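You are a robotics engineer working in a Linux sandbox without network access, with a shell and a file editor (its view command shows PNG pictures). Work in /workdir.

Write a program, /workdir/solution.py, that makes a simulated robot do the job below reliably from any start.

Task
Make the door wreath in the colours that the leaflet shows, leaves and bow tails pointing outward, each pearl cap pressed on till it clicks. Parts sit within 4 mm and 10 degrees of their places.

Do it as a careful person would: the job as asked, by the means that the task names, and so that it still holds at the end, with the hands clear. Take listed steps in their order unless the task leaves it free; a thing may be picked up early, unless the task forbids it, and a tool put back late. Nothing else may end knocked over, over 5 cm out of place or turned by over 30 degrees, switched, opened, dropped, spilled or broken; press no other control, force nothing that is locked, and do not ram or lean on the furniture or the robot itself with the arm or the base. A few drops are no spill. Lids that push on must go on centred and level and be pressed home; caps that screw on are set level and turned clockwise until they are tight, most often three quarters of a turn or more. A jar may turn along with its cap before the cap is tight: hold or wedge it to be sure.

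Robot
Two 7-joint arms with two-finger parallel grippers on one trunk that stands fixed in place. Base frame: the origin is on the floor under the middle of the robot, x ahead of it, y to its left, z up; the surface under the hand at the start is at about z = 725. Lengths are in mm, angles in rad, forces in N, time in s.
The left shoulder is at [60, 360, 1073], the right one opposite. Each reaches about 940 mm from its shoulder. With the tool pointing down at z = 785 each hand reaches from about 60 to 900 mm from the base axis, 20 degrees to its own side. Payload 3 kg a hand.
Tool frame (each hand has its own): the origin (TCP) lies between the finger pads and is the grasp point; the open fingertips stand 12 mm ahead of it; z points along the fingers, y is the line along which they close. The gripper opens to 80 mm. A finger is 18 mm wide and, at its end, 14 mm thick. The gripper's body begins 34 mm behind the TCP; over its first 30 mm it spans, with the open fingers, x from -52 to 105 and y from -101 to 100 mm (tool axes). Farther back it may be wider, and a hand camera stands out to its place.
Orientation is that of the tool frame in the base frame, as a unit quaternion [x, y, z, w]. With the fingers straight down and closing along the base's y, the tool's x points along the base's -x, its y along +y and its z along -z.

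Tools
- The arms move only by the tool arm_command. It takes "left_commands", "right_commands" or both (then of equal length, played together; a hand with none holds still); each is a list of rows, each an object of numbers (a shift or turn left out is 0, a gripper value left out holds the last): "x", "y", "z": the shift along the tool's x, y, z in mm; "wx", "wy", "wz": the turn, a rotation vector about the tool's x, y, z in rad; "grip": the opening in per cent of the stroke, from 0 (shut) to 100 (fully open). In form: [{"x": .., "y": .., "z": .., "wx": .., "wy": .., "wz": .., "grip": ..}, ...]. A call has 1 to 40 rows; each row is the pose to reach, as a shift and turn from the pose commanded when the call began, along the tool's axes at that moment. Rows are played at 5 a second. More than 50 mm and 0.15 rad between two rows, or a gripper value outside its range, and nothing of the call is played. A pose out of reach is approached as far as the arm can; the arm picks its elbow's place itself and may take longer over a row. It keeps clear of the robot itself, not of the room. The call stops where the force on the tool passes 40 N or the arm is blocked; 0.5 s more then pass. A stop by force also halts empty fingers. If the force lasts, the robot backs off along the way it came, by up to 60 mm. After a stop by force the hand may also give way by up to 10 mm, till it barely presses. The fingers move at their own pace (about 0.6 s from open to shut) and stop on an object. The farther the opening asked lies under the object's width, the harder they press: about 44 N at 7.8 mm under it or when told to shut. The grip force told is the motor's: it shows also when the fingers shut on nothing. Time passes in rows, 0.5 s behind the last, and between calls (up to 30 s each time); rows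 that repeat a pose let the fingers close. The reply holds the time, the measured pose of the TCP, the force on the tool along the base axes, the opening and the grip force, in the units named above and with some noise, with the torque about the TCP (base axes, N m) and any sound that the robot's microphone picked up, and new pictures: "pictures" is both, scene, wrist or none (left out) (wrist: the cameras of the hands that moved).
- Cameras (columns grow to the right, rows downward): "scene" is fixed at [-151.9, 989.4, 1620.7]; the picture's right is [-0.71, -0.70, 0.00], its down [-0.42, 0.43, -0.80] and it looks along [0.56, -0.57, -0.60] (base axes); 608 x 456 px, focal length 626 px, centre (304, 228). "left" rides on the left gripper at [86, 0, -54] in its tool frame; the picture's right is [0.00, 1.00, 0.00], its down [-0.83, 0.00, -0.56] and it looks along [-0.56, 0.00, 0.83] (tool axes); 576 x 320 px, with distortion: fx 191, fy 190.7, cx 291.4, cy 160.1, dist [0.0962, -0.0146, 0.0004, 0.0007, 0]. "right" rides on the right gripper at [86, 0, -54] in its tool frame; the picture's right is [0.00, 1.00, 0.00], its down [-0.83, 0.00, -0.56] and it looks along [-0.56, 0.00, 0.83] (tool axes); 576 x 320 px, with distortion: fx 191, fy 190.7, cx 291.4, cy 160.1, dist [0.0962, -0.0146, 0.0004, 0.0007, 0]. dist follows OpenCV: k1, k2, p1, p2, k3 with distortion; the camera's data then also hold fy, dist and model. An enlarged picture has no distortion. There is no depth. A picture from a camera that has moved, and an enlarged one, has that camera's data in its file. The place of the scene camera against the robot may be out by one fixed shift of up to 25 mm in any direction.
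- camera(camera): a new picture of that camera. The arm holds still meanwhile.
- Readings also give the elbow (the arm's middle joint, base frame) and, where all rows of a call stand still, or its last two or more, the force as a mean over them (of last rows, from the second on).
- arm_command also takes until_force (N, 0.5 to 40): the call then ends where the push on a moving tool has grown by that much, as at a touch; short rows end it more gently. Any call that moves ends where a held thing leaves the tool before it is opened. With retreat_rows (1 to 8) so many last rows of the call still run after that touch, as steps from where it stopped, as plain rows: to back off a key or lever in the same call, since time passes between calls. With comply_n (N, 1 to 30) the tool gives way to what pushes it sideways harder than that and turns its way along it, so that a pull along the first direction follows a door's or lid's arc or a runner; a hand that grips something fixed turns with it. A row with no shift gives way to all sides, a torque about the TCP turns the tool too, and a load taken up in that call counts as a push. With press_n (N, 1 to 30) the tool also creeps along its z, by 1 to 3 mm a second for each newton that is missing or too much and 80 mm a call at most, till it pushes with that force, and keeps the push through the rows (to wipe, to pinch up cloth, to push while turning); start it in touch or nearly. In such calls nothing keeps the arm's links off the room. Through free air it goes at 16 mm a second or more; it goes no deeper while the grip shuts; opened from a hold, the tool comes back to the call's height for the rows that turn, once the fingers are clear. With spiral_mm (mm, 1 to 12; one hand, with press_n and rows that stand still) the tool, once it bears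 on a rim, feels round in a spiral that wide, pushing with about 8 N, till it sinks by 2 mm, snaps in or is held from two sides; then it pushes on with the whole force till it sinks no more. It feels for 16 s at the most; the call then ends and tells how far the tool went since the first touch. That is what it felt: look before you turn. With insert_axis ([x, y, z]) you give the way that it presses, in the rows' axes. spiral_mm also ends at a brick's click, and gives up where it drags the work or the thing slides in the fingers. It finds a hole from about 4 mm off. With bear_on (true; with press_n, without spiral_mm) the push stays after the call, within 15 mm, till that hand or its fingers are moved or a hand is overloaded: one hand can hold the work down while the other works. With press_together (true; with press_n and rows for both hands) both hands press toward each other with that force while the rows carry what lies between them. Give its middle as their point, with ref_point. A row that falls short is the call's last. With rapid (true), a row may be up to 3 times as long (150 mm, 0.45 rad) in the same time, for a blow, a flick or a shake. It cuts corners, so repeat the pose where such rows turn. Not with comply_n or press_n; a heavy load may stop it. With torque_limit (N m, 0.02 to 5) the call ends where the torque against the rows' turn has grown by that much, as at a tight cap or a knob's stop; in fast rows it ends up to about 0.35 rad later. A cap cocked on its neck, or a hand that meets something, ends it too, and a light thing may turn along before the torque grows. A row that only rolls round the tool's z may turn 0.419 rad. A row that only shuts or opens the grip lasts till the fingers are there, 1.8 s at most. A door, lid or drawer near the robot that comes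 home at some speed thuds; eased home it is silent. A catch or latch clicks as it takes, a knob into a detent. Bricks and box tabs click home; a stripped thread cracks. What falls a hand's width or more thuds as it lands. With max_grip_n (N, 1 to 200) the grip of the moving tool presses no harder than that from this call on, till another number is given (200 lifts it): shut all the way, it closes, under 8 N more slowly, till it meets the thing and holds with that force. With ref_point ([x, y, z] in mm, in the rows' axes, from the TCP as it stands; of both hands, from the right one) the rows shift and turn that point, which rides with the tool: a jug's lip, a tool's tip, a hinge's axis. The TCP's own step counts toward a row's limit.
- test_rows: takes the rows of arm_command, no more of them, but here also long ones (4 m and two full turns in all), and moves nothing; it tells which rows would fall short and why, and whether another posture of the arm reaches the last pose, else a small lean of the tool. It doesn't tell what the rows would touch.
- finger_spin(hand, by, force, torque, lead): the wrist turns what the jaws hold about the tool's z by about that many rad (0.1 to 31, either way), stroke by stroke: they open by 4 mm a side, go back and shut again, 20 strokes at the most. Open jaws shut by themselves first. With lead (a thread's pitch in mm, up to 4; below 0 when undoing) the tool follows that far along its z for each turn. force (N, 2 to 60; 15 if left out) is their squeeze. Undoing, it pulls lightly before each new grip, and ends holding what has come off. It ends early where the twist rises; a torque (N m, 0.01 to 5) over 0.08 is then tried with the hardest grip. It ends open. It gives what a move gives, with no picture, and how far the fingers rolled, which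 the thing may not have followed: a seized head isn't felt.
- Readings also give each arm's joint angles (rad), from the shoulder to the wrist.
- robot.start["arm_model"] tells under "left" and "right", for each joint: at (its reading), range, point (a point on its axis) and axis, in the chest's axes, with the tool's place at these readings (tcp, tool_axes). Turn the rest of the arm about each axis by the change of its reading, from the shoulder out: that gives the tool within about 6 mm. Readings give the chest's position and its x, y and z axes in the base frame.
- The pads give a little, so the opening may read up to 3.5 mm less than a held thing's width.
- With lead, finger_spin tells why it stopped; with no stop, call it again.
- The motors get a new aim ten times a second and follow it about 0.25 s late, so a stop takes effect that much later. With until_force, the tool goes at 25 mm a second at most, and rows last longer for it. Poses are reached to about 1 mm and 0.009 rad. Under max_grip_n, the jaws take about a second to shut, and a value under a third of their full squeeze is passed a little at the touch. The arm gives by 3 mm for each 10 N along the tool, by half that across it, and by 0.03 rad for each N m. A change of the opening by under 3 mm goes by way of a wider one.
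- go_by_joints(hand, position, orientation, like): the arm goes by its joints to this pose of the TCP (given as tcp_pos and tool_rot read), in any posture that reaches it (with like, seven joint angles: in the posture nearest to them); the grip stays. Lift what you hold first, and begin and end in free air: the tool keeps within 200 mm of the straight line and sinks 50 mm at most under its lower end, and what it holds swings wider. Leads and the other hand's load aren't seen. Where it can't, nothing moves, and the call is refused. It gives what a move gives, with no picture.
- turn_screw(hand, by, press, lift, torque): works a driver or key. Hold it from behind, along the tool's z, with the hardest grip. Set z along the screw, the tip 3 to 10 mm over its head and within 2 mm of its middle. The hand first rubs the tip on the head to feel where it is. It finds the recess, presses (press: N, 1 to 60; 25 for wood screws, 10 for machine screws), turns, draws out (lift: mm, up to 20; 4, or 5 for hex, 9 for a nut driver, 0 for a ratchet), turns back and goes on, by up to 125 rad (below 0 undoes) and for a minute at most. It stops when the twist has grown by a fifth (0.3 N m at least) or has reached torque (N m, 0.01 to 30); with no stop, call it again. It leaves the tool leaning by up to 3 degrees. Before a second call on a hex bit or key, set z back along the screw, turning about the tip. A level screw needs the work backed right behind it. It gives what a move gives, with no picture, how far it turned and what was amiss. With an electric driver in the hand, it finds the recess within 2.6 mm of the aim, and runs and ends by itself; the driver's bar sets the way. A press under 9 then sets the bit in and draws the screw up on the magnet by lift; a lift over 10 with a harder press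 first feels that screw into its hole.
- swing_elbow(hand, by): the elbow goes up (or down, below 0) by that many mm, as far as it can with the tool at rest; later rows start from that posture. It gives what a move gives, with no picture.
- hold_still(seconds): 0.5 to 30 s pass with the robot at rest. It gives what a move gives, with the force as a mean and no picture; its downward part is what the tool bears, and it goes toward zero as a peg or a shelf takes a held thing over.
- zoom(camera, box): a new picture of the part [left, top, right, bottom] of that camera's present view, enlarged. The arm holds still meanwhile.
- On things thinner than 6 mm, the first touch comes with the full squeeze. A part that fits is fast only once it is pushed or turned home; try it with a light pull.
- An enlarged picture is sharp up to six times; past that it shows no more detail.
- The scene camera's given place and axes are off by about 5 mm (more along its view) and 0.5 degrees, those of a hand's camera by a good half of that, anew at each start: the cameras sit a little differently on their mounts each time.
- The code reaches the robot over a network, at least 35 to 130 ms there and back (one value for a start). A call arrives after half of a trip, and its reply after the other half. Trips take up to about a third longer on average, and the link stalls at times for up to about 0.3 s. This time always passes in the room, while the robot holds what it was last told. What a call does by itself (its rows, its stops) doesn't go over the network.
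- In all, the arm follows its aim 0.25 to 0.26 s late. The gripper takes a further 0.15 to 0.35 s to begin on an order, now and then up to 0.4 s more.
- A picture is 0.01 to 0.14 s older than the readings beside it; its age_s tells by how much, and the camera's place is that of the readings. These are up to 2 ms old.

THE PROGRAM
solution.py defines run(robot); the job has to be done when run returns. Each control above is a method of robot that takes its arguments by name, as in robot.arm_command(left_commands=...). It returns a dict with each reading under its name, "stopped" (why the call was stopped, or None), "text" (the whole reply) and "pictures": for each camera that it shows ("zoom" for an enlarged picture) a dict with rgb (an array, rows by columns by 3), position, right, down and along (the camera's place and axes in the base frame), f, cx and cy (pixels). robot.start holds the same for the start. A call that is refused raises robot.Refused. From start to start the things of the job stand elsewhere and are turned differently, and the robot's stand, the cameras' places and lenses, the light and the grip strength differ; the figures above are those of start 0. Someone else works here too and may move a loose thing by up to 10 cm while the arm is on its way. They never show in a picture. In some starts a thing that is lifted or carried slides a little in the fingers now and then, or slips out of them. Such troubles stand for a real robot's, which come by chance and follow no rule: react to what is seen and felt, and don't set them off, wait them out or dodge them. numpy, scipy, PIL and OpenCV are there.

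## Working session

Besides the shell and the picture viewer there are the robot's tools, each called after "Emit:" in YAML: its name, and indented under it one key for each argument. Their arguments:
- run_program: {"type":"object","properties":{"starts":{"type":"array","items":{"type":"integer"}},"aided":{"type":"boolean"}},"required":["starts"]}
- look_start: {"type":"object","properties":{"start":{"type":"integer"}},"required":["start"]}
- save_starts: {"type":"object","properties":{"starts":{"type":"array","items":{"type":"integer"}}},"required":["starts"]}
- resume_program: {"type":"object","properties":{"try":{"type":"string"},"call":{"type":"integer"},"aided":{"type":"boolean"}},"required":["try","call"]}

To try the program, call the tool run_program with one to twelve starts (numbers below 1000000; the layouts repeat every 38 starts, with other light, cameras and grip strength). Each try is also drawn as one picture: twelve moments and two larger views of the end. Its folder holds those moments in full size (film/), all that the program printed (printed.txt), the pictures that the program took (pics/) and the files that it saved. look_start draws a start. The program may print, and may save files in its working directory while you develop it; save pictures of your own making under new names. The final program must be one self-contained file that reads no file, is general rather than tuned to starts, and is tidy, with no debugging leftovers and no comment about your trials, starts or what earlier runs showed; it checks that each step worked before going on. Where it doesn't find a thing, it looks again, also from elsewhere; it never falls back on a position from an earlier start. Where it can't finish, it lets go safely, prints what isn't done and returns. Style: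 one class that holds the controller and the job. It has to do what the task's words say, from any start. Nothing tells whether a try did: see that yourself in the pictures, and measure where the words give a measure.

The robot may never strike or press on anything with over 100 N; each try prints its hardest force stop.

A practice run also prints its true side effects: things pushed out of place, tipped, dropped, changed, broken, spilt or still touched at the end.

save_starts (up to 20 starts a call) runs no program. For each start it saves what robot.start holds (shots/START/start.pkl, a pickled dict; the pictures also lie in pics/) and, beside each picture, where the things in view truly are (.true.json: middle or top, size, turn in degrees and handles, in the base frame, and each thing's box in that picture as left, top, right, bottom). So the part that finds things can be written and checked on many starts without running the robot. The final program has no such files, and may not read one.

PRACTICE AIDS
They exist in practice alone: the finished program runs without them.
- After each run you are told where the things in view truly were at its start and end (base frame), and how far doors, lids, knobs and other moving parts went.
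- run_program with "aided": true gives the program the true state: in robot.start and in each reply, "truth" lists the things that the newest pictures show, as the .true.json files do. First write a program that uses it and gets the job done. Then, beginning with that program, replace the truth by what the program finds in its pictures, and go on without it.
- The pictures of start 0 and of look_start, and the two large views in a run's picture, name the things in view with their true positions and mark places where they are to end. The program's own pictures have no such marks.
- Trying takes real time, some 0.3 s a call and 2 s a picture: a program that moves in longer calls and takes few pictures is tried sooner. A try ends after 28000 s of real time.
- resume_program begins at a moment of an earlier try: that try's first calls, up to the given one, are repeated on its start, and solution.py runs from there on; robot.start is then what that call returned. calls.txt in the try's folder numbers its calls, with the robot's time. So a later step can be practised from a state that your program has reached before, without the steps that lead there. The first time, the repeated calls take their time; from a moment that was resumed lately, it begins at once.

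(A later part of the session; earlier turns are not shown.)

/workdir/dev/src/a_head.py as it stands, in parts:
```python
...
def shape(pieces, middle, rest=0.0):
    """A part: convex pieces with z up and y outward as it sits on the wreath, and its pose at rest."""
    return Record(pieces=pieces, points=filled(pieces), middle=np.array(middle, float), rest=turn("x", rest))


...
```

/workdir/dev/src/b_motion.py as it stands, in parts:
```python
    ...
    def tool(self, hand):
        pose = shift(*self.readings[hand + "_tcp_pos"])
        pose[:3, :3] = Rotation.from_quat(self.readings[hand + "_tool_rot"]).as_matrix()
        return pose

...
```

Emit:
run_program:
  starts: [1,5,9,11,19,20,23,27,30,32,34,35]
  aided: true

```text
start 1: the program crashed; ended at 2 s after 1 calls; force stops 1, the hardest at 40 N; side effects: none; picture: runs/010_start1/film.png
truly, at the start (base frame, mm): wreath ring middle [643.0, 135.0, 741.0], turned -90.0 degrees; pink blossom middle [482.0, 364.0, 733.0], turned 39.0 degrees; leaf sprig middle [795.0, -118.0, 736.0], turned -115.0 degrees; yellow blossom middle [714.0, 409.0, 741.0], turned 80.0 degrees; leaf sprig middle [388.0, -51.0, 733.0], turned -22.0 degrees; purple blossom middle [385.0, 489.0, 733.0], turned -156.0 degrees; leaf sprig middle [882.0, -287.0, 733.0], turned -10.0 degrees; purple blossom middle [686.0, 527.0, 741.0], turned 93.0 degrees; leaf sprig middle [559.0, -112.0, 741.0], turned -114.0 degrees; yellow blossom middle [775.0, 561.0, 741.0], turned -30.0 degrees; leaf sprig middle [753.0, -47.0, 737.0], turned 149.0 degrees; pink blossom middle [796.0, 382.0, 735.0], turned 110.0 degrees; leaf sprig middle [717.0, -279.0, 746.0], turned -83.0 degrees; ribbon bow middle [731.0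, -200.0, 748.0], turned -36.0 degrees; pearl cap middle [580.0, 519.0, 742.0], turned -54.0 degrees; pearl cap middle [543.0, 473.0, 742.0], turned 20.0 degrees
truly, at the end (base frame, mm): wreath ring middle [643.0, 135.0, 741.0], turned -90.0 degrees; pink blossom middle [482.0, 364.0, 733.0], turned 39.0 degrees; leaf sprig middle [795.0, -118.0, 736.0], turned -115.0 degrees; yellow blossom middle [714.0, 409.0, 741.0], turned 80.0 degrees; leaf sprig middle [388.0, -51.0, 733.0], turned -22.0 degrees; purple blossom middle [385.0, 489.0, 733.0], turned -156.0 degrees; leaf sprig middle [882.0, -287.0, 733.0], turned -10.0 degrees; purple blossom middle [686.0, 527.0, 741.0], turned 93.0 degrees; leaf sprig middle [559.0, -112.0, 741.0], turned -114.0 degrees; yellow blossom middle [775.0, 561.0, 741.0], turned -30.0 degrees; leaf sprig middle [753.0, -47.0, 737.0], turned 149.0 degrees; pink blossom middle [796.0, 382.0, 735.0], turned 110.0 degrees; leaf sprig middle [717.0, -279.0, 746.0], turned -83.0 degrees; ribbon bow middle [731.0, -200.0, 748.0], turned -36.0 degrees; pearl cap middle [580.0, 519.0, 742.0], turned -54.0 degrees; pearl cap middle [543.0, 473.0, 742.0], turned 20.0 degrees
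Traceback (most recent call last):
  File "solution.py", line 394, in run
    w.travel(h,shift(x,y,950)@DOWN);w.settle();snap('survey',w.wide_view(h))
    ~~~~~~~~^^^^^^^^^^^^^^^^^^^^^^^
  File "solution.py", line 282, in travel
    self.park(other)
    ~~~~~~~~~^^^^^^^
  File "solution.py", line 287, in park
    self.follow_route(hand, shift(380, 540 * HANDS[hand], 1020) @ DOWN)
    ~~~~~~~~~~~~~~~~~^^^^^^^^^^^^^^^^^^^^^^^^^^^^^^^^^^^^^^^^^^^^^^^^^^
  File "solution.py", line 306, in follow_route
    return self.swing(hand, pose, end)
           ~~~~~~~~~~^^^^^^^^^^^^^^^^^
  File "solution.py", line 276, in swing
    raise RuntimeError(f"the {hand} arm was stopped: {reply['stopped']}")
RuntimeError: the right arm was stopped: stopped (right hand): the force on the tool passed its limit at 40 N (the readings are from after the stop); the commanded pose is now the measured one

start 5: the program ran to its end; ended at 205 s after 127 calls; force stops 0; side effects: none; picture: runs/010_start5/film.png
truly, at the start (base frame, mm): wreath ring middle [663.0, 33.0, 741.0], turned -89.0 degrees; pink blossom middle [759.0, 461.0, 741.0], turned 40.0 degrees; leaf sprig middle [727.0, -213.0, 741.0], turned 91.0 degrees; yellow blossom middle [420.0, 330.0, 733.0], turned -93.0 degrees; leaf sprig middle [588.0, -242.0, 741.0], turned 106.0 degrees; purple blossom middle [425.0, 216.0, 733.0], turned -25.0 degrees; leaf sprig middle [698.0, -333.0, 741.0], turned -7.0 degrees; purple blossom middle [519.0, 473.0, 741.0], turned -73.0 degrees; leaf sprig middle [473.0, 30.0, 733.0], turned -40.0 degrees; yellow blossom middle [685.0, 258.0, 741.0], turned -54.0 degrees; leaf sprig middle [557.0, -497.0, 733.0], turned 156.0 degrees; pink blossom middle [622.0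, 487.0, 739.0], turned -141.0 degrees; leaf sprig middle [537.0, -378.0, 737.0], turned -41.0 degrees; ribbon bow middle [466.0, -108.0, 740.0], turned -158.0 degrees; pearl cap middle [430.0, 436.0, 734.0], turned 50.0 degrees; pearl cap middle [760.0, 217.0, 742.0], turned -92.0 degrees
truly, at the end (base frame, mm): wreath ring middle [663.0, 33.0, 741.0], turned -89.0 degrees; pink blossom middle [759.0, 461.0, 741.0], turned 40.0 degrees; leaf sprig middle [727.0, -213.0, 741.0], turned 91.0 degrees; yellow blossom middle [420.0, 330.0, 733.0], turned -93.0 degrees; leaf sprig middle [588.0, -242.0, 741.0], turned 106.0 degrees; purple blossom middle [425.0, 216.0, 733.0], turned -25.0 degrees; leaf sprig middle [698.0, -333.0, 741.0], turned -7.0 degrees; purple blossom middle [519.0, 473.0, 741.0], turned -73.0 degrees; leaf sprig middle [473.0, 30.0, 733.0], turned -40.0 degrees; yellow blossom middle [685.0, 258.0, 741.0], turned -54.0 degrees; leaf sprig middle [557.0, -497.0, 733.0], turned 156.0 degrees; pink blossom middle [622.0, 487.0, 739.0], turned -141.0 degrees; leaf sprig middle [537.0, -378.0, 737.0], turned -41.0 degrees; ribbon bow middle [466.0, -108.0, 740.0], turned -158.0 degrees; pearl cap middle [430.0, 436.0, 734.0], turned 50.0 degrees; pearl cap middle [760.0, 217.0, 742.0], turned -92.0 degrees

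start 9: the program crashed; ended at 1 s after 1 calls; force stops 1, the hardest at 40 N; side effects: none; picture: runs/010_start9/film.png
truly, at the start (base frame, mm): wreath ring middle [657.0, 131.0, 741.0], turned -90.0 degrees; pink blossom middle [892.0, 550.0, 733.0], turned 131.0 degrees; leaf sprig middle [765.0, -56.0, 738.0], turned -64.0 degrees; yellow blossom middle [619.0, 375.0, 741.0], turned -167.0 degrees; leaf sprig middle [562.0, -302.0, 741.0], turned 135.0 degrees; purple blossom middle [822.0, 465.0, 733.0], turned -2.0 degrees; leaf sprig middle [520.0, -20.0, 740.0], turned 156.0 degrees; purple blossom middle [611.0, 457.0, 741.0], turned -12.0 degrees; leaf sprig middle [422.0, 88.0, 733.0], turned -10.0 degrees; yellow blossom middle [723.0, 322.0, 741.0], turned 117.0 degrees; leaf sprig middle [770.0, -148.0, 737.0], turned 42.0 degrees; pink blossom middle [418.0, 318.0, 733.0], turned 19.0 degrees; leaf sprig middle [548.0, -410.0, 733.0], turned -158.0 degrees; ribbon bow middle [773.0, -232.0, 748.0], turned -175.0 degrees; pearl cap middle [457.0, 381.0, 734.0], turned 117.0 degrees; pearl cap middle [559.0, 656.0, 734.0], turned 25.0 degrees
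truly, at the end (base frame, mm): wreath ring middle [657.0, 131.0, 741.0], turned -90.0 degrees; pink blossom middle [892.0, 550.0, 733.0], turned 131.0 degrees; leaf sprig middle [765.0, -56.0, 738.0], turned -64.0 degrees; yellow blossom middle [619.0, 375.0, 741.0], turned -167.0 degrees; leaf sprig middle [562.0, -302.0, 741.0], turned 135.0 degrees; purple blossom middle [822.0, 465.0, 733.0], turned -2.0 degrees; leaf sprig middle [520.0, -20.0, 740.0], turned 156.0 degrees; purple blossom middle [611.0, 457.0, 741.0], turned -12.0 degrees; leaf sprig middle [422.0, 88.0, 733.0], turned -10.0 degrees; yellow blossom middle [723.0, 322.0, 741.0], turned 117.0 degrees; leaf sprig middle [770.0, -148.0, 737.0], turned 42.0 degrees; pink blossom middle [418.0, 318.0, 733.0], turned 19.0 degrees; leaf sprig middle [548.0, -410.0, 733.0], turned -158.0 degrees; ribbon bow middle [773.0, -232.0, 748.0], turned -175.0 degrees; pearl cap middle [457.0, 381.0, 734.0], turned 117.0 degrees; pearl cap middle [559.0, 656.0, 734.0], turned 25.0 degrees
Traceback (most recent call last):
  File "solution.py", line 394, in run
    w.travel(h,shift(x,y,950)@DOWN);w.settle();snap('survey',w.wide_view(h))
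    ~~~~~~~~^^^^^^^^^^^^^^^^^^^^^^^
  File "solution.py", line 282, in travel
    self.park(other)
    ~~~~~~~~~^^^^^^^
  File "solution.py", line 287, in park
    self.follow_route(hand, shift(380, 540 * HANDS[hand], 1020) @ DOWN)
    ~~~~~~~~~~~~~~~~~^^^^^^^^^^^^^^^^^^^^^^^^^^^^^^^^^^^^^^^^^^^^^^^^^^
  File "solution.py", line 306, in follow_route
    return self.swing(hand, pose, end)
           ~~~~~~~~~~^^^^^^^^^^^^^^^^^
  File "solution.py", line 276, in swing
    raise RuntimeError(f"the {hand} arm was stopped: {reply['stopped']}")
RuntimeError: the right arm was stopped: stopped (right hand): the force on the tool passed its limit at 40 N (the readings are from after the stop); the commanded pose is now the measured one

start 11: the program crashed; ended at 1 s after 1 calls; force stops 1, the hardest at 40 N; side effects: none; picture: runs/010_start11/film.png
truly, at the start (base frame, mm): wreath ring middle [678.0, 75.0, 741.0], turned -98.0 degrees; pink blossom middle [527.0, 440.0, 741.0], turned -20.0 degrees; leaf sprig middle [781.0, -369.0, 733.0], turned 143.0 degrees; yellow blossom middle [698.0, 597.0, 733.0], turned -147.0 degrees; leaf sprig middle [556.0, -338.0, 741.0], turned -67.0 degrees; purple blossom middle [796.0, 291.0, 735.0], turned -123.0 degrees; leaf sprig middle [573.0, -151.0, 741.0], turned -140.0 degrees; purple blossom middle [885.0, 395.0, 733.0], turned 126.0 degrees; leaf sprig middle [812.0, -219.0, 733.0], turned 87.0 degrees; yellow blossom middle [755.0, 389.0, 741.0], turned -63.0 degrees; leaf sprig middle [395.0, 30.0, 733.0], turned -53.0 degrees; pink blossom middle [418.0, 220.0, 733.0], turned 106.0 degrees; leaf sprig middle [667.0, -373.0, 737.0], turned 11.0 degrees; ribbon bow middle [660.0, -226.0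, 748.0], turned 148.0 degrees; pearl cap middle [612.0, 426.0, 742.0], turned 26.0 degrees; pearl cap middle [536.0, 606.0, 734.0], turned 24.0 degrees
truly, at the end (base frame, mm): wreath ring middle [678.0, 75.0, 741.0], turned -98.0 degrees; pink blossom middle [527.0, 440.0, 741.0], turned -20.0 degrees; leaf sprig middle [781.0, -369.0, 733.0], turned 143.0 degrees; yellow blossom middle [698.0, 597.0, 733.0], turned -147.0 degrees; leaf sprig middle [556.0, -338.0, 741.0], turned -67.0 degrees; purple blossom middle [796.0, 291.0, 735.0], turned -123.0 degrees; leaf sprig middle [573.0, -151.0, 741.0], turned -140.0 degrees; purple blossom middle [885.0, 395.0, 733.0], turned 126.0 degrees; leaf sprig middle [812.0, -219.0, 733.0], turned 87.0 degrees; yellow blossom middle [755.0, 389.0, 741.0], turned -63.0 degrees; leaf sprig middle [395.0, 30.0, 733.0], turned -53.0 degrees; pink blossom middle [418.0, 220.0, 733.0], turned 106.0 degrees; leaf sprig middle [667.0, -373.0, 737.0], turned 11.0 degrees; ribbon bow middle [660.0, -226.0, 748.0], turned 148.0 degrees; pearl cap middle [612.0, 426.0, 742.0], turned 26.0 degrees; pearl cap middle [536.0, 606.0, 734.0], turned 24.0 degrees
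Traceback (most recent call last):
  File "solution.py", line 394, in run
    w.travel(h,shift(x,y,950)@DOWN);w.settle();snap('survey',w.wide_view(h))
    ~~~~~~~~^^^^^^^^^^^^^^^^^^^^^^^
  File "solution.py", line 282, in travel
    self.park(other)
    ~~~~~~~~~^^^^^^^
  File "solution.py", line 287, in park
    self.follow_route(hand, shift(380, 540 * HANDS[hand], 1020) @ DOWN)
    ~~~~~~~~~~~~~~~~~^^^^^^^^^^^^^^^^^^^^^^^^^^^^^^^^^^^^^^^^^^^^^^^^^^
  File "solution.py", line 306, in follow_route
    return self.swing(hand, pose, end)
           ~~~~~~~~~~^^^^^^^^^^^^^^^^^
  File "solution.py", line 276, in swing
    raise RuntimeError(f"the {hand} arm was stopped: {reply['stopped']}")
RuntimeError: the right arm was stopped: stopped (right hand): the force on the tool passed its limit at 40 N (the readings are from after the stop); the commanded pose is now the measured one

start 19: the program crashed; ended at 2 s after 1 calls; force stops 1, the hardest at 40 N; side effects: none; picture: runs/010_start19/film.png
truly, at the start (base frame, mm): wreath ring middle [715.0, 86.0, 741.0], turned -91.0 degrees; pink blossom middle [847.0, 271.0, 735.0], turned 74.0 degrees; leaf sprig middle [701.0, -380.0, 740.0], turned -152.0 degrees; yellow blossom middle [610.0, 590.0, 733.0], turned 83.0 degrees; leaf sprig middle [745.0, -212.0, 741.0], turned -69.0 degrees; purple blossom middle [502.0, 100.0, 733.0], turned 144.0 degrees; leaf sprig middle [839.0, -298.0, 738.0], turned -126.0 degrees; purple blossom middle [741.0, 531.0, 740.0], turned -45.0 degrees; leaf sprig middle [512.0, -19.0, 733.0], turned 52.0 degrees; yellow blossom middle [916.0, 389.0, 733.0], turned 130.0 degrees; leaf sprig middle [635.0, -360.0, 741.0], turned -170.0 degrees; pink blossom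 middle [464.0, 333.0, 733.0], turned -54.0 degrees; leaf sprig middle [784.0, -80.0, 733.0], turned -97.0 degrees; ribbon bow middle [613.0, -268.0, 748.0], turned 82.0 degrees; pearl cap middle [782.0, 234.0, 734.0], turned -175.0 degrees; pearl cap middle [635.0, 517.0, 742.0], turned -93.0 degrees
truly, at the end (base frame, mm): wreath ring middle [715.0, 86.0, 741.0], turned -91.0 degrees; pink blossom middle [847.0, 271.0, 735.0], turned 74.0 degrees; leaf sprig middle [701.0, -380.0, 740.0], turned -152.0 degrees; yellow blossom middle [610.0, 590.0, 733.0], turned 83.0 degrees; leaf sprig middle [745.0, -212.0, 741.0], turned -69.0 degrees; purple blossom middle [502.0, 100.0, 733.0], turned 144.0 degrees; leaf sprig middle [839.0, -298.0, 738.0], turned -126.0 degrees; purple blossom middle [741.0, 531.0, 740.0], turned -45.0 degrees; leaf sprig middle [512.0, -19.0, 733.0], turned 52.0 degrees; yellow blossom middle [916.0, 389.0, 733.0], turned 130.0 degrees; leaf sprig middle [635.0, -360.0, 741.0], turned -170.0 degrees; pink blossom middle [464.0, 333.0, 733.0], turned -54.0 degrees; leaf sprig middle [784.0, -80.0, 733.0], turned -97.0 degrees; ribbon bow middle [613.0, -268.0, 748.0], turned 82.0 degrees; pearl cap middle [782.0, 234.0, 734.0], turned -175.0 degrees; pearl cap middle [635.0, 517.0, 742.0], turned -93.0 degrees
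Traceback (most recent call last):
  File "solution.py", line 394, in run
    w.travel(h,shift(x,y,950)@DOWN);w.settle();snap('survey',w.wide_view(h))
    ~~~~~~~~^^^^^^^^^^^^^^^^^^^^^^^
  File "solution.py", line 282, in travel
    self.park(other)
    ~~~~~~~~~^^^^^^^
  File "solution.py", line 287, in park
    self.follow_route(hand, shift(380, 540 * HANDS[hand], 1020) @ DOWN)
    ~~~~~~~~~~~~~~~~~^^^^^^^^^^^^^^^^^^^^^^^^^^^^^^^^^^^^^^^^^^^^^^^^^^
  File "solution.py", line 306, in follow_route
    return self.swing(hand, pose, end)
           ~~~~~~~~~~^^^^^^^^^^^^^^^^^
  File "solution.py", line 276, in swing
    raise RuntimeError(f"the {hand} arm was stopped: {reply['stopped']}")
RuntimeError: the right arm was stopped: stopped (right hand): the force on the tool passed its limit at 40 N (the readings are from after the stop); the commanded pose is now the measured one

start 20: the program ran to its end; ended at 186 s after 127 calls; force stops 0; side effects: none; picture: runs/010_start20/film.png
truly, at the start (base frame, mm): wreath ring middle [658.0, 31.0, 741.0], turned -90.0 degrees; pink blossom middle [373.0, 254.0, 733.0], turned -135.0 degrees; leaf sprig middle [602.0, -489.0, 733.0], turned -168.0 degrees; yellow blossom middle [664.0, 490.0, 738.0], turned 108.0 degrees; leaf sprig middle [599.0, -280.0, 747.0], turned -50.0 degrees; purple blossom middle [889.0, 260.0, 733.0], turned 9.0 degrees; leaf sprig middle [767.0, -466.0, 733.0], turned -138.0 degrees; purple blossom middle [519.0, 287.0, 741.0], turned -4.0 degrees; leaf sprig middle [881.0, -300.0, 733.0], turned 1.0 degrees; yellow blossom middle [695.0, 304.0, 741.0], turned -104.0 degrees; leaf sprig middle [786.0, -158.0, 740.0], turned 105.0 degrees; pink blossom middle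 [696.0, 214.0, 741.0], turned 60.0 degrees; leaf sprig middle [515.0, -275.0, 737.0], turned -17.0 degrees; ribbon bow middle [579.0, -371.0, 748.0], turned 61.0 degrees; pearl cap middle [762.0, 291.0, 742.0], turned 32.0 degrees; pearl cap middle [849.0, 517.0, 734.0], turned 103.0 degrees
truly, at the end (base frame, mm): wreath ring middle [658.0, 31.0, 741.0], turned -90.0 degrees; pink blossom middle [373.0, 254.0, 733.0], turned -135.0 degrees; leaf sprig middle [602.0, -489.0, 733.0], turned -168.0 degrees; yellow blossom middle [664.0, 490.0, 738.0], turned 108.0 degrees; leaf sprig middle [599.0, -280.0, 747.0], turned -50.0 degrees; purple blossom middle [889.0, 260.0, 733.0], turned 9.0 degrees; leaf sprig middle [767.0, -466.0, 733.0], turned -138.0 degrees; purple blossom middle [519.0, 287.0, 741.0], turned -4.0 degrees; leaf sprig middle [881.0, -300.0, 733.0], turned 1.0 degrees; yellow blossom middle [695.0, 304.0, 741.0], turned -104.0 degrees; leaf sprig middle [786.0, -158.0, 740.0], turned 105.0 degrees; pink blossom middle [696.0, 214.0, 741.0], turned 60.0 degrees; leaf sprig middle [515.0, -275.0, 737.0], turned -17.0 degrees; ribbon bow middle [579.0, -371.0, 748.0], turned 61.0 degrees; pearl cap middle [762.0, 291.0, 742.0], turned 32.0 degrees; pearl cap middle [849.0, 517.0, 734.0], turned 103.0 degrees

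start 23: the program ran to its end; ended at 188 s after 127 calls; force stops 0; side effects: none; picture: runs/010_start23/film.png
truly, at the start (base frame, mm): wreath ring middle [543.0, 34.0, 741.0], turned -77.0 degrees; pink blossom middle [882.0, 297.0, 733.0], turned -133.0 degrees; leaf sprig middle [571.0, -446.0, 733.0], turned 87.0 degrees; yellow blossom middle [818.0, 475.0, 741.0], turned 100.0 degrees; leaf sprig middle [661.0, -343.0, 741.0], turned 135.0 degrees; purple blossom middle [704.0, 280.0, 741.0], turned -8.0 degrees; leaf sprig middle [862.0, -273.0, 737.0], turned 176.0 degrees; purple blossom middle [706.0, 579.0, 733.0], turned -70.0 degrees; leaf sprig middle [584.0, -197.0, 740.0], turned 110.0 degrees; yellow blossom middle [553.0, 358.0, 737.0], turned 50.0 degrees; leaf sprig middle [764.0, 17.0, 733.0], turned 162.0 degrees; pink blossom middle [848.0, 7.0, 733.0], turned -89.0 degrees; leaf sprig middle [727.0, -521.0, 733.0], turned 117.0 degrees; ribbon bow middle [542.0, -282.0, 735.0], turned -104.0 degrees; pearl cap middle [536.0, 530.0, 734.0], turned -20.0 degrees; pearl cap middle [707.0, 422.0, 742.0], turned 55.0 degrees
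truly, at the end (base frame, mm): wreath ring middle [543.0, 34.0, 741.0], turned -77.0 degrees; pink blossom middle [882.0, 297.0, 733.0], turned -133.0 degrees; leaf sprig middle [571.0, -446.0, 733.0], turned 87.0 degrees; yellow blossom middle [818.0, 475.0, 741.0], turned 100.0 degrees; leaf sprig middle [661.0, -343.0, 741.0], turned 135.0 degrees; purple blossom middle [704.0, 280.0, 741.0], turned -8.0 degrees; leaf sprig middle [862.0, -273.0, 737.0], turned 176.0 degrees; purple blossom middle [706.0, 579.0, 733.0], turned -70.0 degrees; leaf sprig middle [584.0, -197.0, 740.0], turned 110.0 degrees; yellow blossom middle [553.0, 358.0, 737.0], turned 50.0 degrees; leaf sprig middle [764.0, 17.0, 733.0], turned 162.0 degrees; pink blossom middle [848.0, 7.0, 733.0], turned -89.0 degrees; leaf sprig middle [727.0, -521.0, 733.0], turned 117.0 degrees; ribbon bow middle [542.0, -282.0, 735.0], turned -104.0 degrees; pearl cap middle [536.0, 530.0, 734.0], turned -20.0 degrees; pearl cap middle [707.0, 422.0, 742.0], turned 55.0 degrees
[-1.81 -0.17  0.04 -0.   -0.   -0.  ]

start 27: the program crashed; ended at 2 s after 1 calls; force stops 1, the hardest at 40 N; side effects: none; picture: runs/010_start27/film.png
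truly, at the start (base frame, mm): wreath ring middle [691.0, 122.0, 741.0], turned 6.0 degrees; pink blossom middle [711.0, 638.0, 733.0], turned -72.0 degrees; leaf sprig middle [423.0, -47.0, 733.0], turned 44.0 degrees; yellow blossom middle [856.0, 432.0, 733.0], turned 66.0 degrees; leaf sprig middle [394.0, -145.0, 733.0], turned -51.0 degrees; purple blossom middle [738.0, 346.0, 741.0], turned 83.0 degrees; leaf sprig middle [721.0, -421.0, 733.0], turned -178.0 degrees; purple blossom middle [612.0, 454.0, 742.0], turned -60.0 degrees; leaf sprig middle [675.0, -215.0, 741.0], turned 174.0 degrees; yellow blossom middle [712.0, 432.0, 741.0], turned -90.0 degrees; leaf sprig middle [728.0, -304.0, 741.0], turned 104.0 degrees; pink blossom middle [815.0, 601.0, 733.0], turned -98.0 degrees; leaf sprig middle [841.0, -279.0, 733.0], turned 109.0 degrees; ribbon bow middle [848.0, -151.0, 740.0], turned -83.0 degrees; pearl cap middle [415.0, 270.0, 734.0], turned -21.0 degrees; pearl cap middle [431.0, 324.0, 734.0], turned -67.0 degrees
truly, at the end (base frame, mm): wreath ring middle [691.0, 122.0, 741.0], turned 6.0 degrees; pink blossom middle [711.0, 638.0, 733.0], turned -72.0 degrees; leaf sprig middle [423.0, -47.0, 733.0], turned 44.0 degrees; yellow blossom middle [856.0, 432.0, 733.0], turned 66.0 degrees; leaf sprig middle [394.0, -145.0, 733.0], turned -51.0 degrees; purple blossom middle [738.0, 346.0, 741.0], turned 83.0 degrees; leaf sprig middle [721.0, -421.0, 733.0], turned -178.0 degrees; purple blossom middle [612.0, 454.0, 742.0], turned -60.0 degrees; leaf sprig middle [675.0, -215.0, 741.0], turned 174.0 degrees; yellow blossom middle [712.0, 432.0, 741.0], turned -90.0 degrees; leaf sprig middle [728.0, -304.0, 741.0], turned 104.0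 degrees; pink blossom middle [815.0, 601.0, 733.0], turned -98.0 degrees; leaf sprig middle [841.0, -279.0, 733.0], turned 109.0 degrees; ribbon bow middle [848.0, -151.0, 740.0], turned -83.0 degrees; pearl cap middle [415.0, 270.0, 734.0], turned -21.0 degrees; pearl cap middle [431.0, 324.0, 734.0], turned -67.0 degrees
Traceback (most recent call last):
  File "solution.py", line 394, in run
    w.travel(h,shift(x,y,950)@DOWN);w.settle();snap('survey',w.wide_view(h))
    ~~~~~~~~^^^^^^^^^^^^^^^^^^^^^^^
  File "solution.py", line 282, in travel
    self.park(other)
    ~~~~~~~~~^^^^^^^
  File "solution.py", line 287, in park
    self.follow_route(hand, shift(380, 540 * HANDS[hand], 1020) @ DOWN)
    ~~~~~~~~~~~~~~~~~^^^^^^^^^^^^^^^^^^^^^^^^^^^^^^^^^^^^^^^^^^^^^^^^^^
  File "solution.py", line 306, in follow_route
    return self.swing(hand, pose, end)
           ~~~~~~~~~~^^^^^^^^^^^^^^^^^
  File "solution.py", line 276, in swing
    raise RuntimeError(f"the {hand} arm was stopped: {reply['stopped']}")
RuntimeError: the right arm was stopped: stopped (right hand): the force on the tool passed its limit at 40 N (the readings are from after the stop); the commanded pose is now the measured one

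start 30: the program crashed; ended at 2 s after 1 calls; force stops 1, the hardest at 40 N; side effects: none; picture: runs/010_start30/film.png
truly, at the start (base frame, mm): wreath ring middle [465.0, 99.0, 741.0], turned -84.0 degrees; pink blossom middle [790.0, 636.0, 733.0], turned 60.0 degrees; leaf sprig middle [890.0, -124.0, 733.0], turned 163.0 degrees; yellow blossom middle [421.0, 365.0, 733.0], turned -19.0 degrees; leaf sprig middle [788.0, -160.0, 736.0], turned 46.0 degrees; purple blossom middle [653.0, 392.0, 741.0], turned -146.0 degrees; leaf sprig middle [642.0, -394.0, 733.0], turned 129.0 degrees; purple blossom middle [691.0, 210.0, 733.0], turned 14.0 degrees; leaf sprig middle [715.0, 45.0, 733.0], turned -67.0 degrees; yellow blossom middle [852.0, 468.0, 733.0], turned 93.0 degrees; leaf sprig middle [549.0, -154.0, 741.0], turned 161.0 degrees; pink blossom middle [453.0, 494.0, 733.0], turned 145.0 degrees; leaf sprig middle [509.0, -256.0, 736.0], turned 37.0 degrees; ribbon bow middle [683.0, -262.0, 748.0], turned -133.0 degrees; pearl cap middle [734.0, 560.0, 742.0], turned -77.0 degrees; pearl cap middle [569.0, 625.0, 734.0], turned -121.0 degrees
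truly, at the end (base frame, mm): wreath ring middle [465.0, 99.0, 741.0], turned -84.0 degrees; pink blossom middle [790.0, 636.0, 733.0], turned 60.0 degrees; leaf sprig middle [890.0, -124.0, 733.0], turned 163.0 degrees; yellow blossom middle [421.0, 365.0, 733.0], turned -19.0 degrees; leaf sprig middle [788.0, -160.0, 736.0], turned 46.0 degrees; purple blossom middle [653.0, 392.0, 741.0], turned -146.0 degrees; leaf sprig middle [642.0, -394.0, 733.0], turned 129.0 degrees; purple blossom middle [691.0, 210.0, 733.0], turned 14.0 degrees; leaf sprig middle [715.0, 45.0, 733.0], turned -67.0 degrees; yellow blossom middle [852.0, 468.0, 733.0], turned 93.0 degrees; leaf sprig middle [549.0, -154.0, 741.0], turned 161.0 degrees; pink blossom middle [453.0, 494.0, 733.0], turned 145.0 degrees; leaf sprig middle [509.0, -256.0, 736.0], turned 37.0 degrees; ribbon bow middle [683.0, -262.0, 748.0], turned -133.0 degrees; pearl cap middle [734.0, 560.0, 742.0], turned -77.0 degrees; pearl cap middle [569.0, 625.0, 734.0], turned -121.0 degrees
Traceback (most recent call last):
  File "solution.py", line 394, in run
    w.travel(h,shift(x,y,950)@DOWN);w.settle();snap('survey',w.wide_view(h))
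    ~~~~~~~~^^^^^^^^^^^^^^^^^^^^^^^
  File "solution.py", line 282, in travel
    self.park(other)
    ~~~~~~~~~^^^^^^^
  File "solution.py", line 287, in park
    self.follow_route(hand, shift(380, 540 * HANDS[hand], 1020) @ DOWN)
    ~~~~~~~~~~~~~~~~~^^^^^^^^^^^^^^^^^^^^^^^^^^^^^^^^^^^^^^^^^^^^^^^^^^
  File "solution.py", line 306, in follow_route
    return self.swing(hand, pose, end)
           ~~~~~~~~~~^^^^^^^^^^^^^^^^^
  File "solution.py", line 276, in swing
    raise RuntimeError(f"the {hand} arm was stopped: {reply['stopped']}")
RuntimeError: the right arm was stopped: stopped (right hand): the force on the tool passed its limit at 40 N (the readings are from after the stop); the commanded pose is now the measured one

start 32: the program crashed; ended at 2 s after 1 calls; force stops 1, the hardest at 40 N; side effects: none; picture: runs/010_start32/film.png
truly, at the start (base frame, mm): wreath ring middle [680.0, 111.0, 741.0], turned 0.0 degrees; pink blossom middle [663.0, 442.0, 741.0], turned -171.0 degrees; leaf sprig middle [914.0, -199.0, 733.0], turned -26.0 degrees; yellow blossom middle [824.0, 406.0, 733.0], turned 8.0 degrees; leaf sprig middle [461.0, -25.0, 733.0], turned -173.0 degrees; purple blossom middle [460.0, 156.0, 733.0], turned 117.0 degrees; leaf sprig middle [734.0, -218.0, 741.0], turned -45.0 degrees; purple blossom middle [704.0, 292.0, 736.0], turned 178.0 degrees; leaf sprig middle [810.0, -142.0, 733.0], turned 17.0 degrees; yellow blossom middle [349.0, 384.0, 733.0], turned 131.0 degrees; leaf sprig middle [631.0, -251.0, 743.0], turned 77.0 degrees; pink blossom middle [444.0, 639.0, 733.0], turned -103.0 degrees; leaf sprig middle [908.0, -313.0, 733.0], turned 179.0 degrees; ribbon bow middle [673.0, -82.0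, 748.0], turned 86.0 degrees; pearl cap middle [891.0, 435.0, 734.0], turned -136.0 degrees; pearl cap middle [599.0, 626.0, 734.0], turned -46.0 degrees
truly, at the end (base frame, mm): wreath ring middle [680.0, 111.0, 741.0], turned 0.0 degrees; pink blossom middle [663.0, 442.0, 741.0], turned -171.0 degrees; leaf sprig middle [914.0, -199.0, 733.0], turned -26.0 degrees; yellow blossom middle [824.0, 406.0, 733.0], turned 8.0 degrees; leaf sprig middle [461.0, -25.0, 733.0], turned -173.0 degrees; purple blossom middle [460.0, 156.0, 733.0], turned 117.0 degrees; leaf sprig middle [734.0, -218.0, 741.0], turned -45.0 degrees; purple blossom middle [704.0, 292.0, 736.0], turned 178.0 degrees; leaf sprig middle [810.0, -142.0, 733.0], turned 17.0 degrees; yellow blossom middle [349.0, 384.0, 733.0], turned 131.0 degrees; leaf sprig middle [631.0, -251.0, 743.0], turned 77.0 degrees; pink blossom middle [444.0, 639.0, 733.0], turned -103.0 degrees; leaf sprig middle [908.0, -313.0, 733.0], turned 179.0 degrees; ribbon bow middle [673.0, -82.0, 748.0], turned 86.0 degrees; pearl cap middle [891.0, 435.0, 734.0], turned -136.0 degrees; pearl cap middle [599.0, 626.0, 734.0], turned -46.0 degrees
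Traceback (most recent call last):
  File "solution.py", line 394, in run
    w.travel(h,shift(x,y,950)@DOWN);w.settle();snap('survey',w.wide_view(h))
    ~~~~~~~~^^^^^^^^^^^^^^^^^^^^^^^
  File "solution.py", line 282, in travel
    self.park(other)
    ~~~~~~~~~^^^^^^^
  File "solution.py", line 287, in park
    self.follow_route(hand, shift(380, 540 * HANDS[hand], 1020) @ DOWN)
    ~~~~~~~~~~~~~~~~~^^^^^^^^^^^^^^^^^^^^^^^^^^^^^^^^^^^^^^^^^^^^^^^^^^
  File "solution.py", line 306, in follow_route
    return self.swing(hand, pose, end)
           ~~~~~~~~~~^^^^^^^^^^^^^^^^^
  File "solution.py", line 276, in swing
    raise RuntimeError(f"the {hand} arm was stopped: {reply['stopped']}")
RuntimeError: the right arm was stopped: stopped (right hand): the force on the tool passed its limit at 40 N (the readings are from after the stop); the commanded pose is now the measured one

start 34: the program crashed; ended at 2 s after 1 calls; force stops 1, the hardest at 40 N; side effects: none; picture: runs/010_start34/film.png
truly, at the start (base frame, mm): wreath ring middle [637.0, 133.0, 741.0], turned -86.0 degrees; pink blossom middle [421.0, 514.0, 733.0], turned -156.0 degrees; leaf sprig middle [569.0, -50.0, 737.0], turned 120.0 degrees; yellow blossom middle [573.0, 528.0, 741.0], turned 156.0 degrees; leaf sprig middle [802.0, -100.0, 733.0], turned 12.0 degrees; purple blossom middle [696.0, 343.0, 741.0], turned -63.0 degrees; leaf sprig middle [857.0, -233.0, 733.0], turned 160.0 degrees; purple blossom middle [447.0, 381.0, 733.0], turned 25.0 degrees; leaf sprig middle [719.0, -325.0, 746.0], turned 44.0 degrees; yellow blossom middle [841.0, 607.0, 733.0], turned 13.0 degrees; leaf sprig middle [554.0, -309.0, 737.0], turned 11.0 degrees; pink blossom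 middle [606.0, 316.0, 741.0], turned -90.0 degrees; leaf sprig middle [683.0, -213.0, 741.0], turned 51.0 degrees; ribbon bow middle [558.0, -202.0, 748.0], turned 136.0 degrees; pearl cap middle [568.0, 460.0, 742.0], turned 82.0 degrees; pearl cap middle [646.0, 592.0, 734.0], turned 5.0 degrees
truly, at the end (base frame, mm): wreath ring middle [637.0, 133.0, 741.0], turned -86.0 degrees; pink blossom middle [421.0, 514.0, 733.0], turned -156.0 degrees; leaf sprig middle [569.0, -50.0, 737.0], turned 120.0 degrees; yellow blossom middle [573.0, 528.0, 741.0], turned 156.0 degrees; leaf sprig middle [802.0, -100.0, 733.0], turned 12.0 degrees; purple blossom middle [696.0, 343.0, 741.0], turned -63.0 degrees; leaf sprig middle [857.0, -233.0, 733.0], turned 160.0 degrees; purple blossom middle [447.0, 381.0, 733.0], turned 25.0 degrees; leaf sprig middle [719.0, -325.0, 746.0], turned 44.0 degrees; yellow blossom middle [841.0, 607.0, 733.0], turned 13.0 degrees; leaf sprig middle [554.0, -309.0, 737.0], turned 11.0 degrees; pink blossom middle [606.0, 316.0, 741.0], turned -90.0 degrees; leaf sprig middle [683.0, -213.0, 741.0], turned 51.0 degrees; ribbon bow middle [558.0, -202.0, 748.0], turned 136.0 degrees; pearl cap middle [568.0, 460.0, 742.0], turned 82.0 degrees; pearl cap middle [646.0, 592.0, 734.0], turned 5.0 degrees
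Traceback (most recent call last):
  File "solution.py", line 394, in run
    w.travel(h,shift(x,y,950)@DOWN);w.settle();snap('survey',w.wide_view(h))
    ~~~~~~~~^^^^^^^^^^^^^^^^^^^^^^^
  File "solution.py", line 282, in travel
    self.park(other)
    ~~~~~~~~~^^^^^^^
  File "solution.py", line 287, in park
    self.follow_route(hand, shift(380, 540 * HANDS[hand], 1020) @ DOWN)
    ~~~~~~~~~~~~~~~~~^^^^^^^^^^^^^^^^^^^^^^^^^^^^^^^^^^^^^^^^^^^^^^^^^^
  File "solution.py", line 306, in follow_route
    return self.swing(hand, pose, end)
           ~~~~~~~~~~^^^^^^^^^^^^^^^^^
  File "solution.py", line 276, in swing
    raise RuntimeError(f"the {hand} arm was stopped: {reply['stopped']}")
RuntimeError: the right arm was stopped: stopped (right hand): the force on the tool passed its limit at 40 N (the readings are from after the stop); the commanded pose is now the measured one

start 35: the program crashed; ended at 2 s after 1 calls; force stops 1, the hardest at 40 N; side effects: none; picture: runs/010_start35/film.png
truly, at the start (base frame, mm): wreath ring middle [728.0, 111.0, 741.0], turned -89.0 degrees; pink blossom middle [439.0, 583.0, 733.0], turned -74.0 degrees; leaf sprig middle [887.0, -201.0, 733.0], turned -163.0 degrees; yellow blossom middle [605.0, 410.0, 741.0], turned 89.0 degrees; leaf sprig middle [421.0, -3.0, 733.0], turned -126.0 degrees; purple blossom middle [814.0, 303.0, 741.0], turned 8.0 degrees; leaf sprig middle [688.0, -430.0, 733.0], turned 136.0 degrees; purple blossom middle [462.0, 430.0, 733.0], turned -41.0 degrees; leaf sprig middle [608.0, -68.0, 740.0], turned 178.0 degrees; yellow blossom middle [762.0, 434.0, 741.0], turned 17.0 degrees; leaf sprig middle [784.0, -352.0, 741.0], turned -66.0 degrees; pink blossom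 middle [804.0, 516.0, 741.0], turned -3.0 degrees; leaf sprig middle [814.0, -238.0, 737.0], turned 79.0 degrees; ribbon bow middle [827.0, -90.0, 748.0], turned 147.0 degrees; pearl cap middle [885.0, 348.0, 734.0], turned 126.0 degrees; pearl cap middle [509.0, 512.0, 734.0], turned 173.0 degrees
truly, at the end (base frame, mm): wreath ring middle [728.0, 111.0, 741.0], turned -89.0 degrees; pink blossom middle [439.0, 583.0, 733.0], turned -74.0 degrees; leaf sprig middle [887.0, -201.0, 733.0], turned -163.0 degrees; yellow blossom middle [605.0, 410.0, 741.0], turned 89.0 degrees; leaf sprig middle [421.0, -3.0, 733.0], turned -126.0 degrees; purple blossom middle [814.0, 303.0, 741.0], turned 8.0 degrees; leaf sprig middle [688.0, -430.0, 733.0], turned 136.0 degrees; purple blossom middle [462.0, 430.0, 733.0], turned -41.0 degrees; leaf sprig middle [608.0, -68.0, 740.0], turned 178.0 degrees; yellow blossom middle [762.0, 434.0, 741.0], turned 17.0 degrees; leaf sprig middle [784.0, -352.0, 741.0], turned -66.0 degrees; pink blossom middle [804.0, 516.0, 741.0], turned -3.0 degrees; leaf sprig middle [814.0, -238.0, 737.0], turned 79.0 degrees; ribbon bow middle [827.0, -90.0, 748.0], turned 147.0 degrees; pearl cap middle [885.0, 348.0, 734.0], turned 126.0 degrees; pearl cap middle [509.0, 512.0, 734.0], turned 173.0 degrees
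Traceback (most recent call last):
  File "solution.py", line 394, in run
    w.travel(h,shift(x,y,950)@DOWN);w.settle();snap('survey',w.wide_view(h))
    ~~~~~~~~^^^^^^^^^^^^^^^^^^^^^^^
  File "solution.py", line 282, in travel
    self.park(other)
    ~~~~~~~~~^^^^^^^
  File "solution.py", line 287, in park
    self.follow_route(hand, shift(380, 540 * HANDS[hand], 1020) @ DOWN)
    ~~~~~~~~~~~~~~~~~^^^^^^^^^^^^^^^^^^^^^^^^^^^^^^^^^^^^^^^^^^^^^^^^^^
  File "solution.py", line 306, in follow_route
    return self.swing(hand, pose, end)
           ~~~~~~~~~~^^^^^^^^^^^^^^^^^
  File "solution.py", line 276, in swing
    raise RuntimeError(f"the {hand} arm was stopped: {reply['stopped']}")
RuntimeError: the right arm was stopped: stopped (right hand): the force on the tool passed its limit at 40 N (the readings are from after the stop); the commanded pose is now the measured one
```

```bash
cd /workdir; ls runs/010_start9/film | tr '\n' ' '; python3 - <<'E'
import cv2
a=cv2.imread('runs/010_start9/film.png');print(a.shape);h=a.shape[0]
cv2.imwrite('dev/m1.png',cv2.resize(a,None,fx=.7,fy=.7,interpolation=cv2.INTER_AREA))
E
```

```text
00_0s.png 01_0s.png 02_0s.png 03_0s.png 04_0s.png 05_0s.png 06_1s.png 07_1s.png 08_1s.png 09_1s.png 10_1s.png 11_1s.png (1000, 1280, 3)
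```

View /workdir/dev/m1.png

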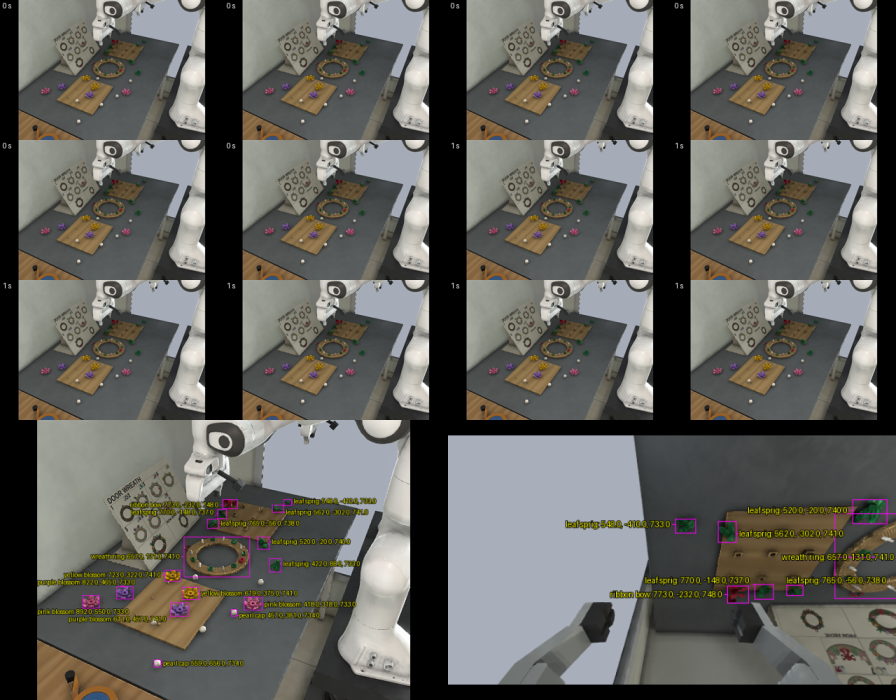

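```bash
cd /workdir; ls runs/010_start9 runs/010_start9/pics; python3 - <<'E'
import pickle,cv2,numpy as np
ims=[]
for s in (5,23):
    L=pickle.load(open(f'runs/010_start{s}/log.pkl','rb'))
    V=[v for v in L if v.hand=='right' and v.tag in('survey','leaflet','leafletz')]
    print([ (v.tag,v.tool[:3,3].round()) for v in V])
    ims+=[V[i].rgb for i in (2,3,4,5,6)]+[[v for v in L if v.tag=='leaflet'][0].rgb]
cv2.imwrite('dev/m1.png',np.vstack([np.hstack(ims[i:i+3]) for i in range(0,12,3)])[...,::-1])
E
```

```text
runs/010_start9:
calls.txt
film
film.png
pics
printed.txt
solution.py

runs/010_start9/pics:
000_left.json
000_left.png
000_right.json
000_right.png
000_scene.json
000_scene.png
[('survey', array([ 380., -181.,  950.])), ('survey', array([ 570., -180.,  950.])), ('survey', array([ 380., -420.,  950.])), ('survey', array([ 570., -420.,  950.])), ('survey', array([ 740., -420.,  950.])), ('leaflet', array([520., -60., 930.])), ('leafletz', array([520., -60., 930.]))]
[('survey', array([ 380., -180.,  950.])), ('survey', array([ 570., -180.,  950.])), ('survey', array([ 380., -420.,  950.])), ('survey', array([ 569., -420.,  950.])), ('survey', array([ 739., -420.,  950.])), ('leaflet', array([520., -60., 930.])), ('leafletz', array([520., -60., 930.]))]
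```

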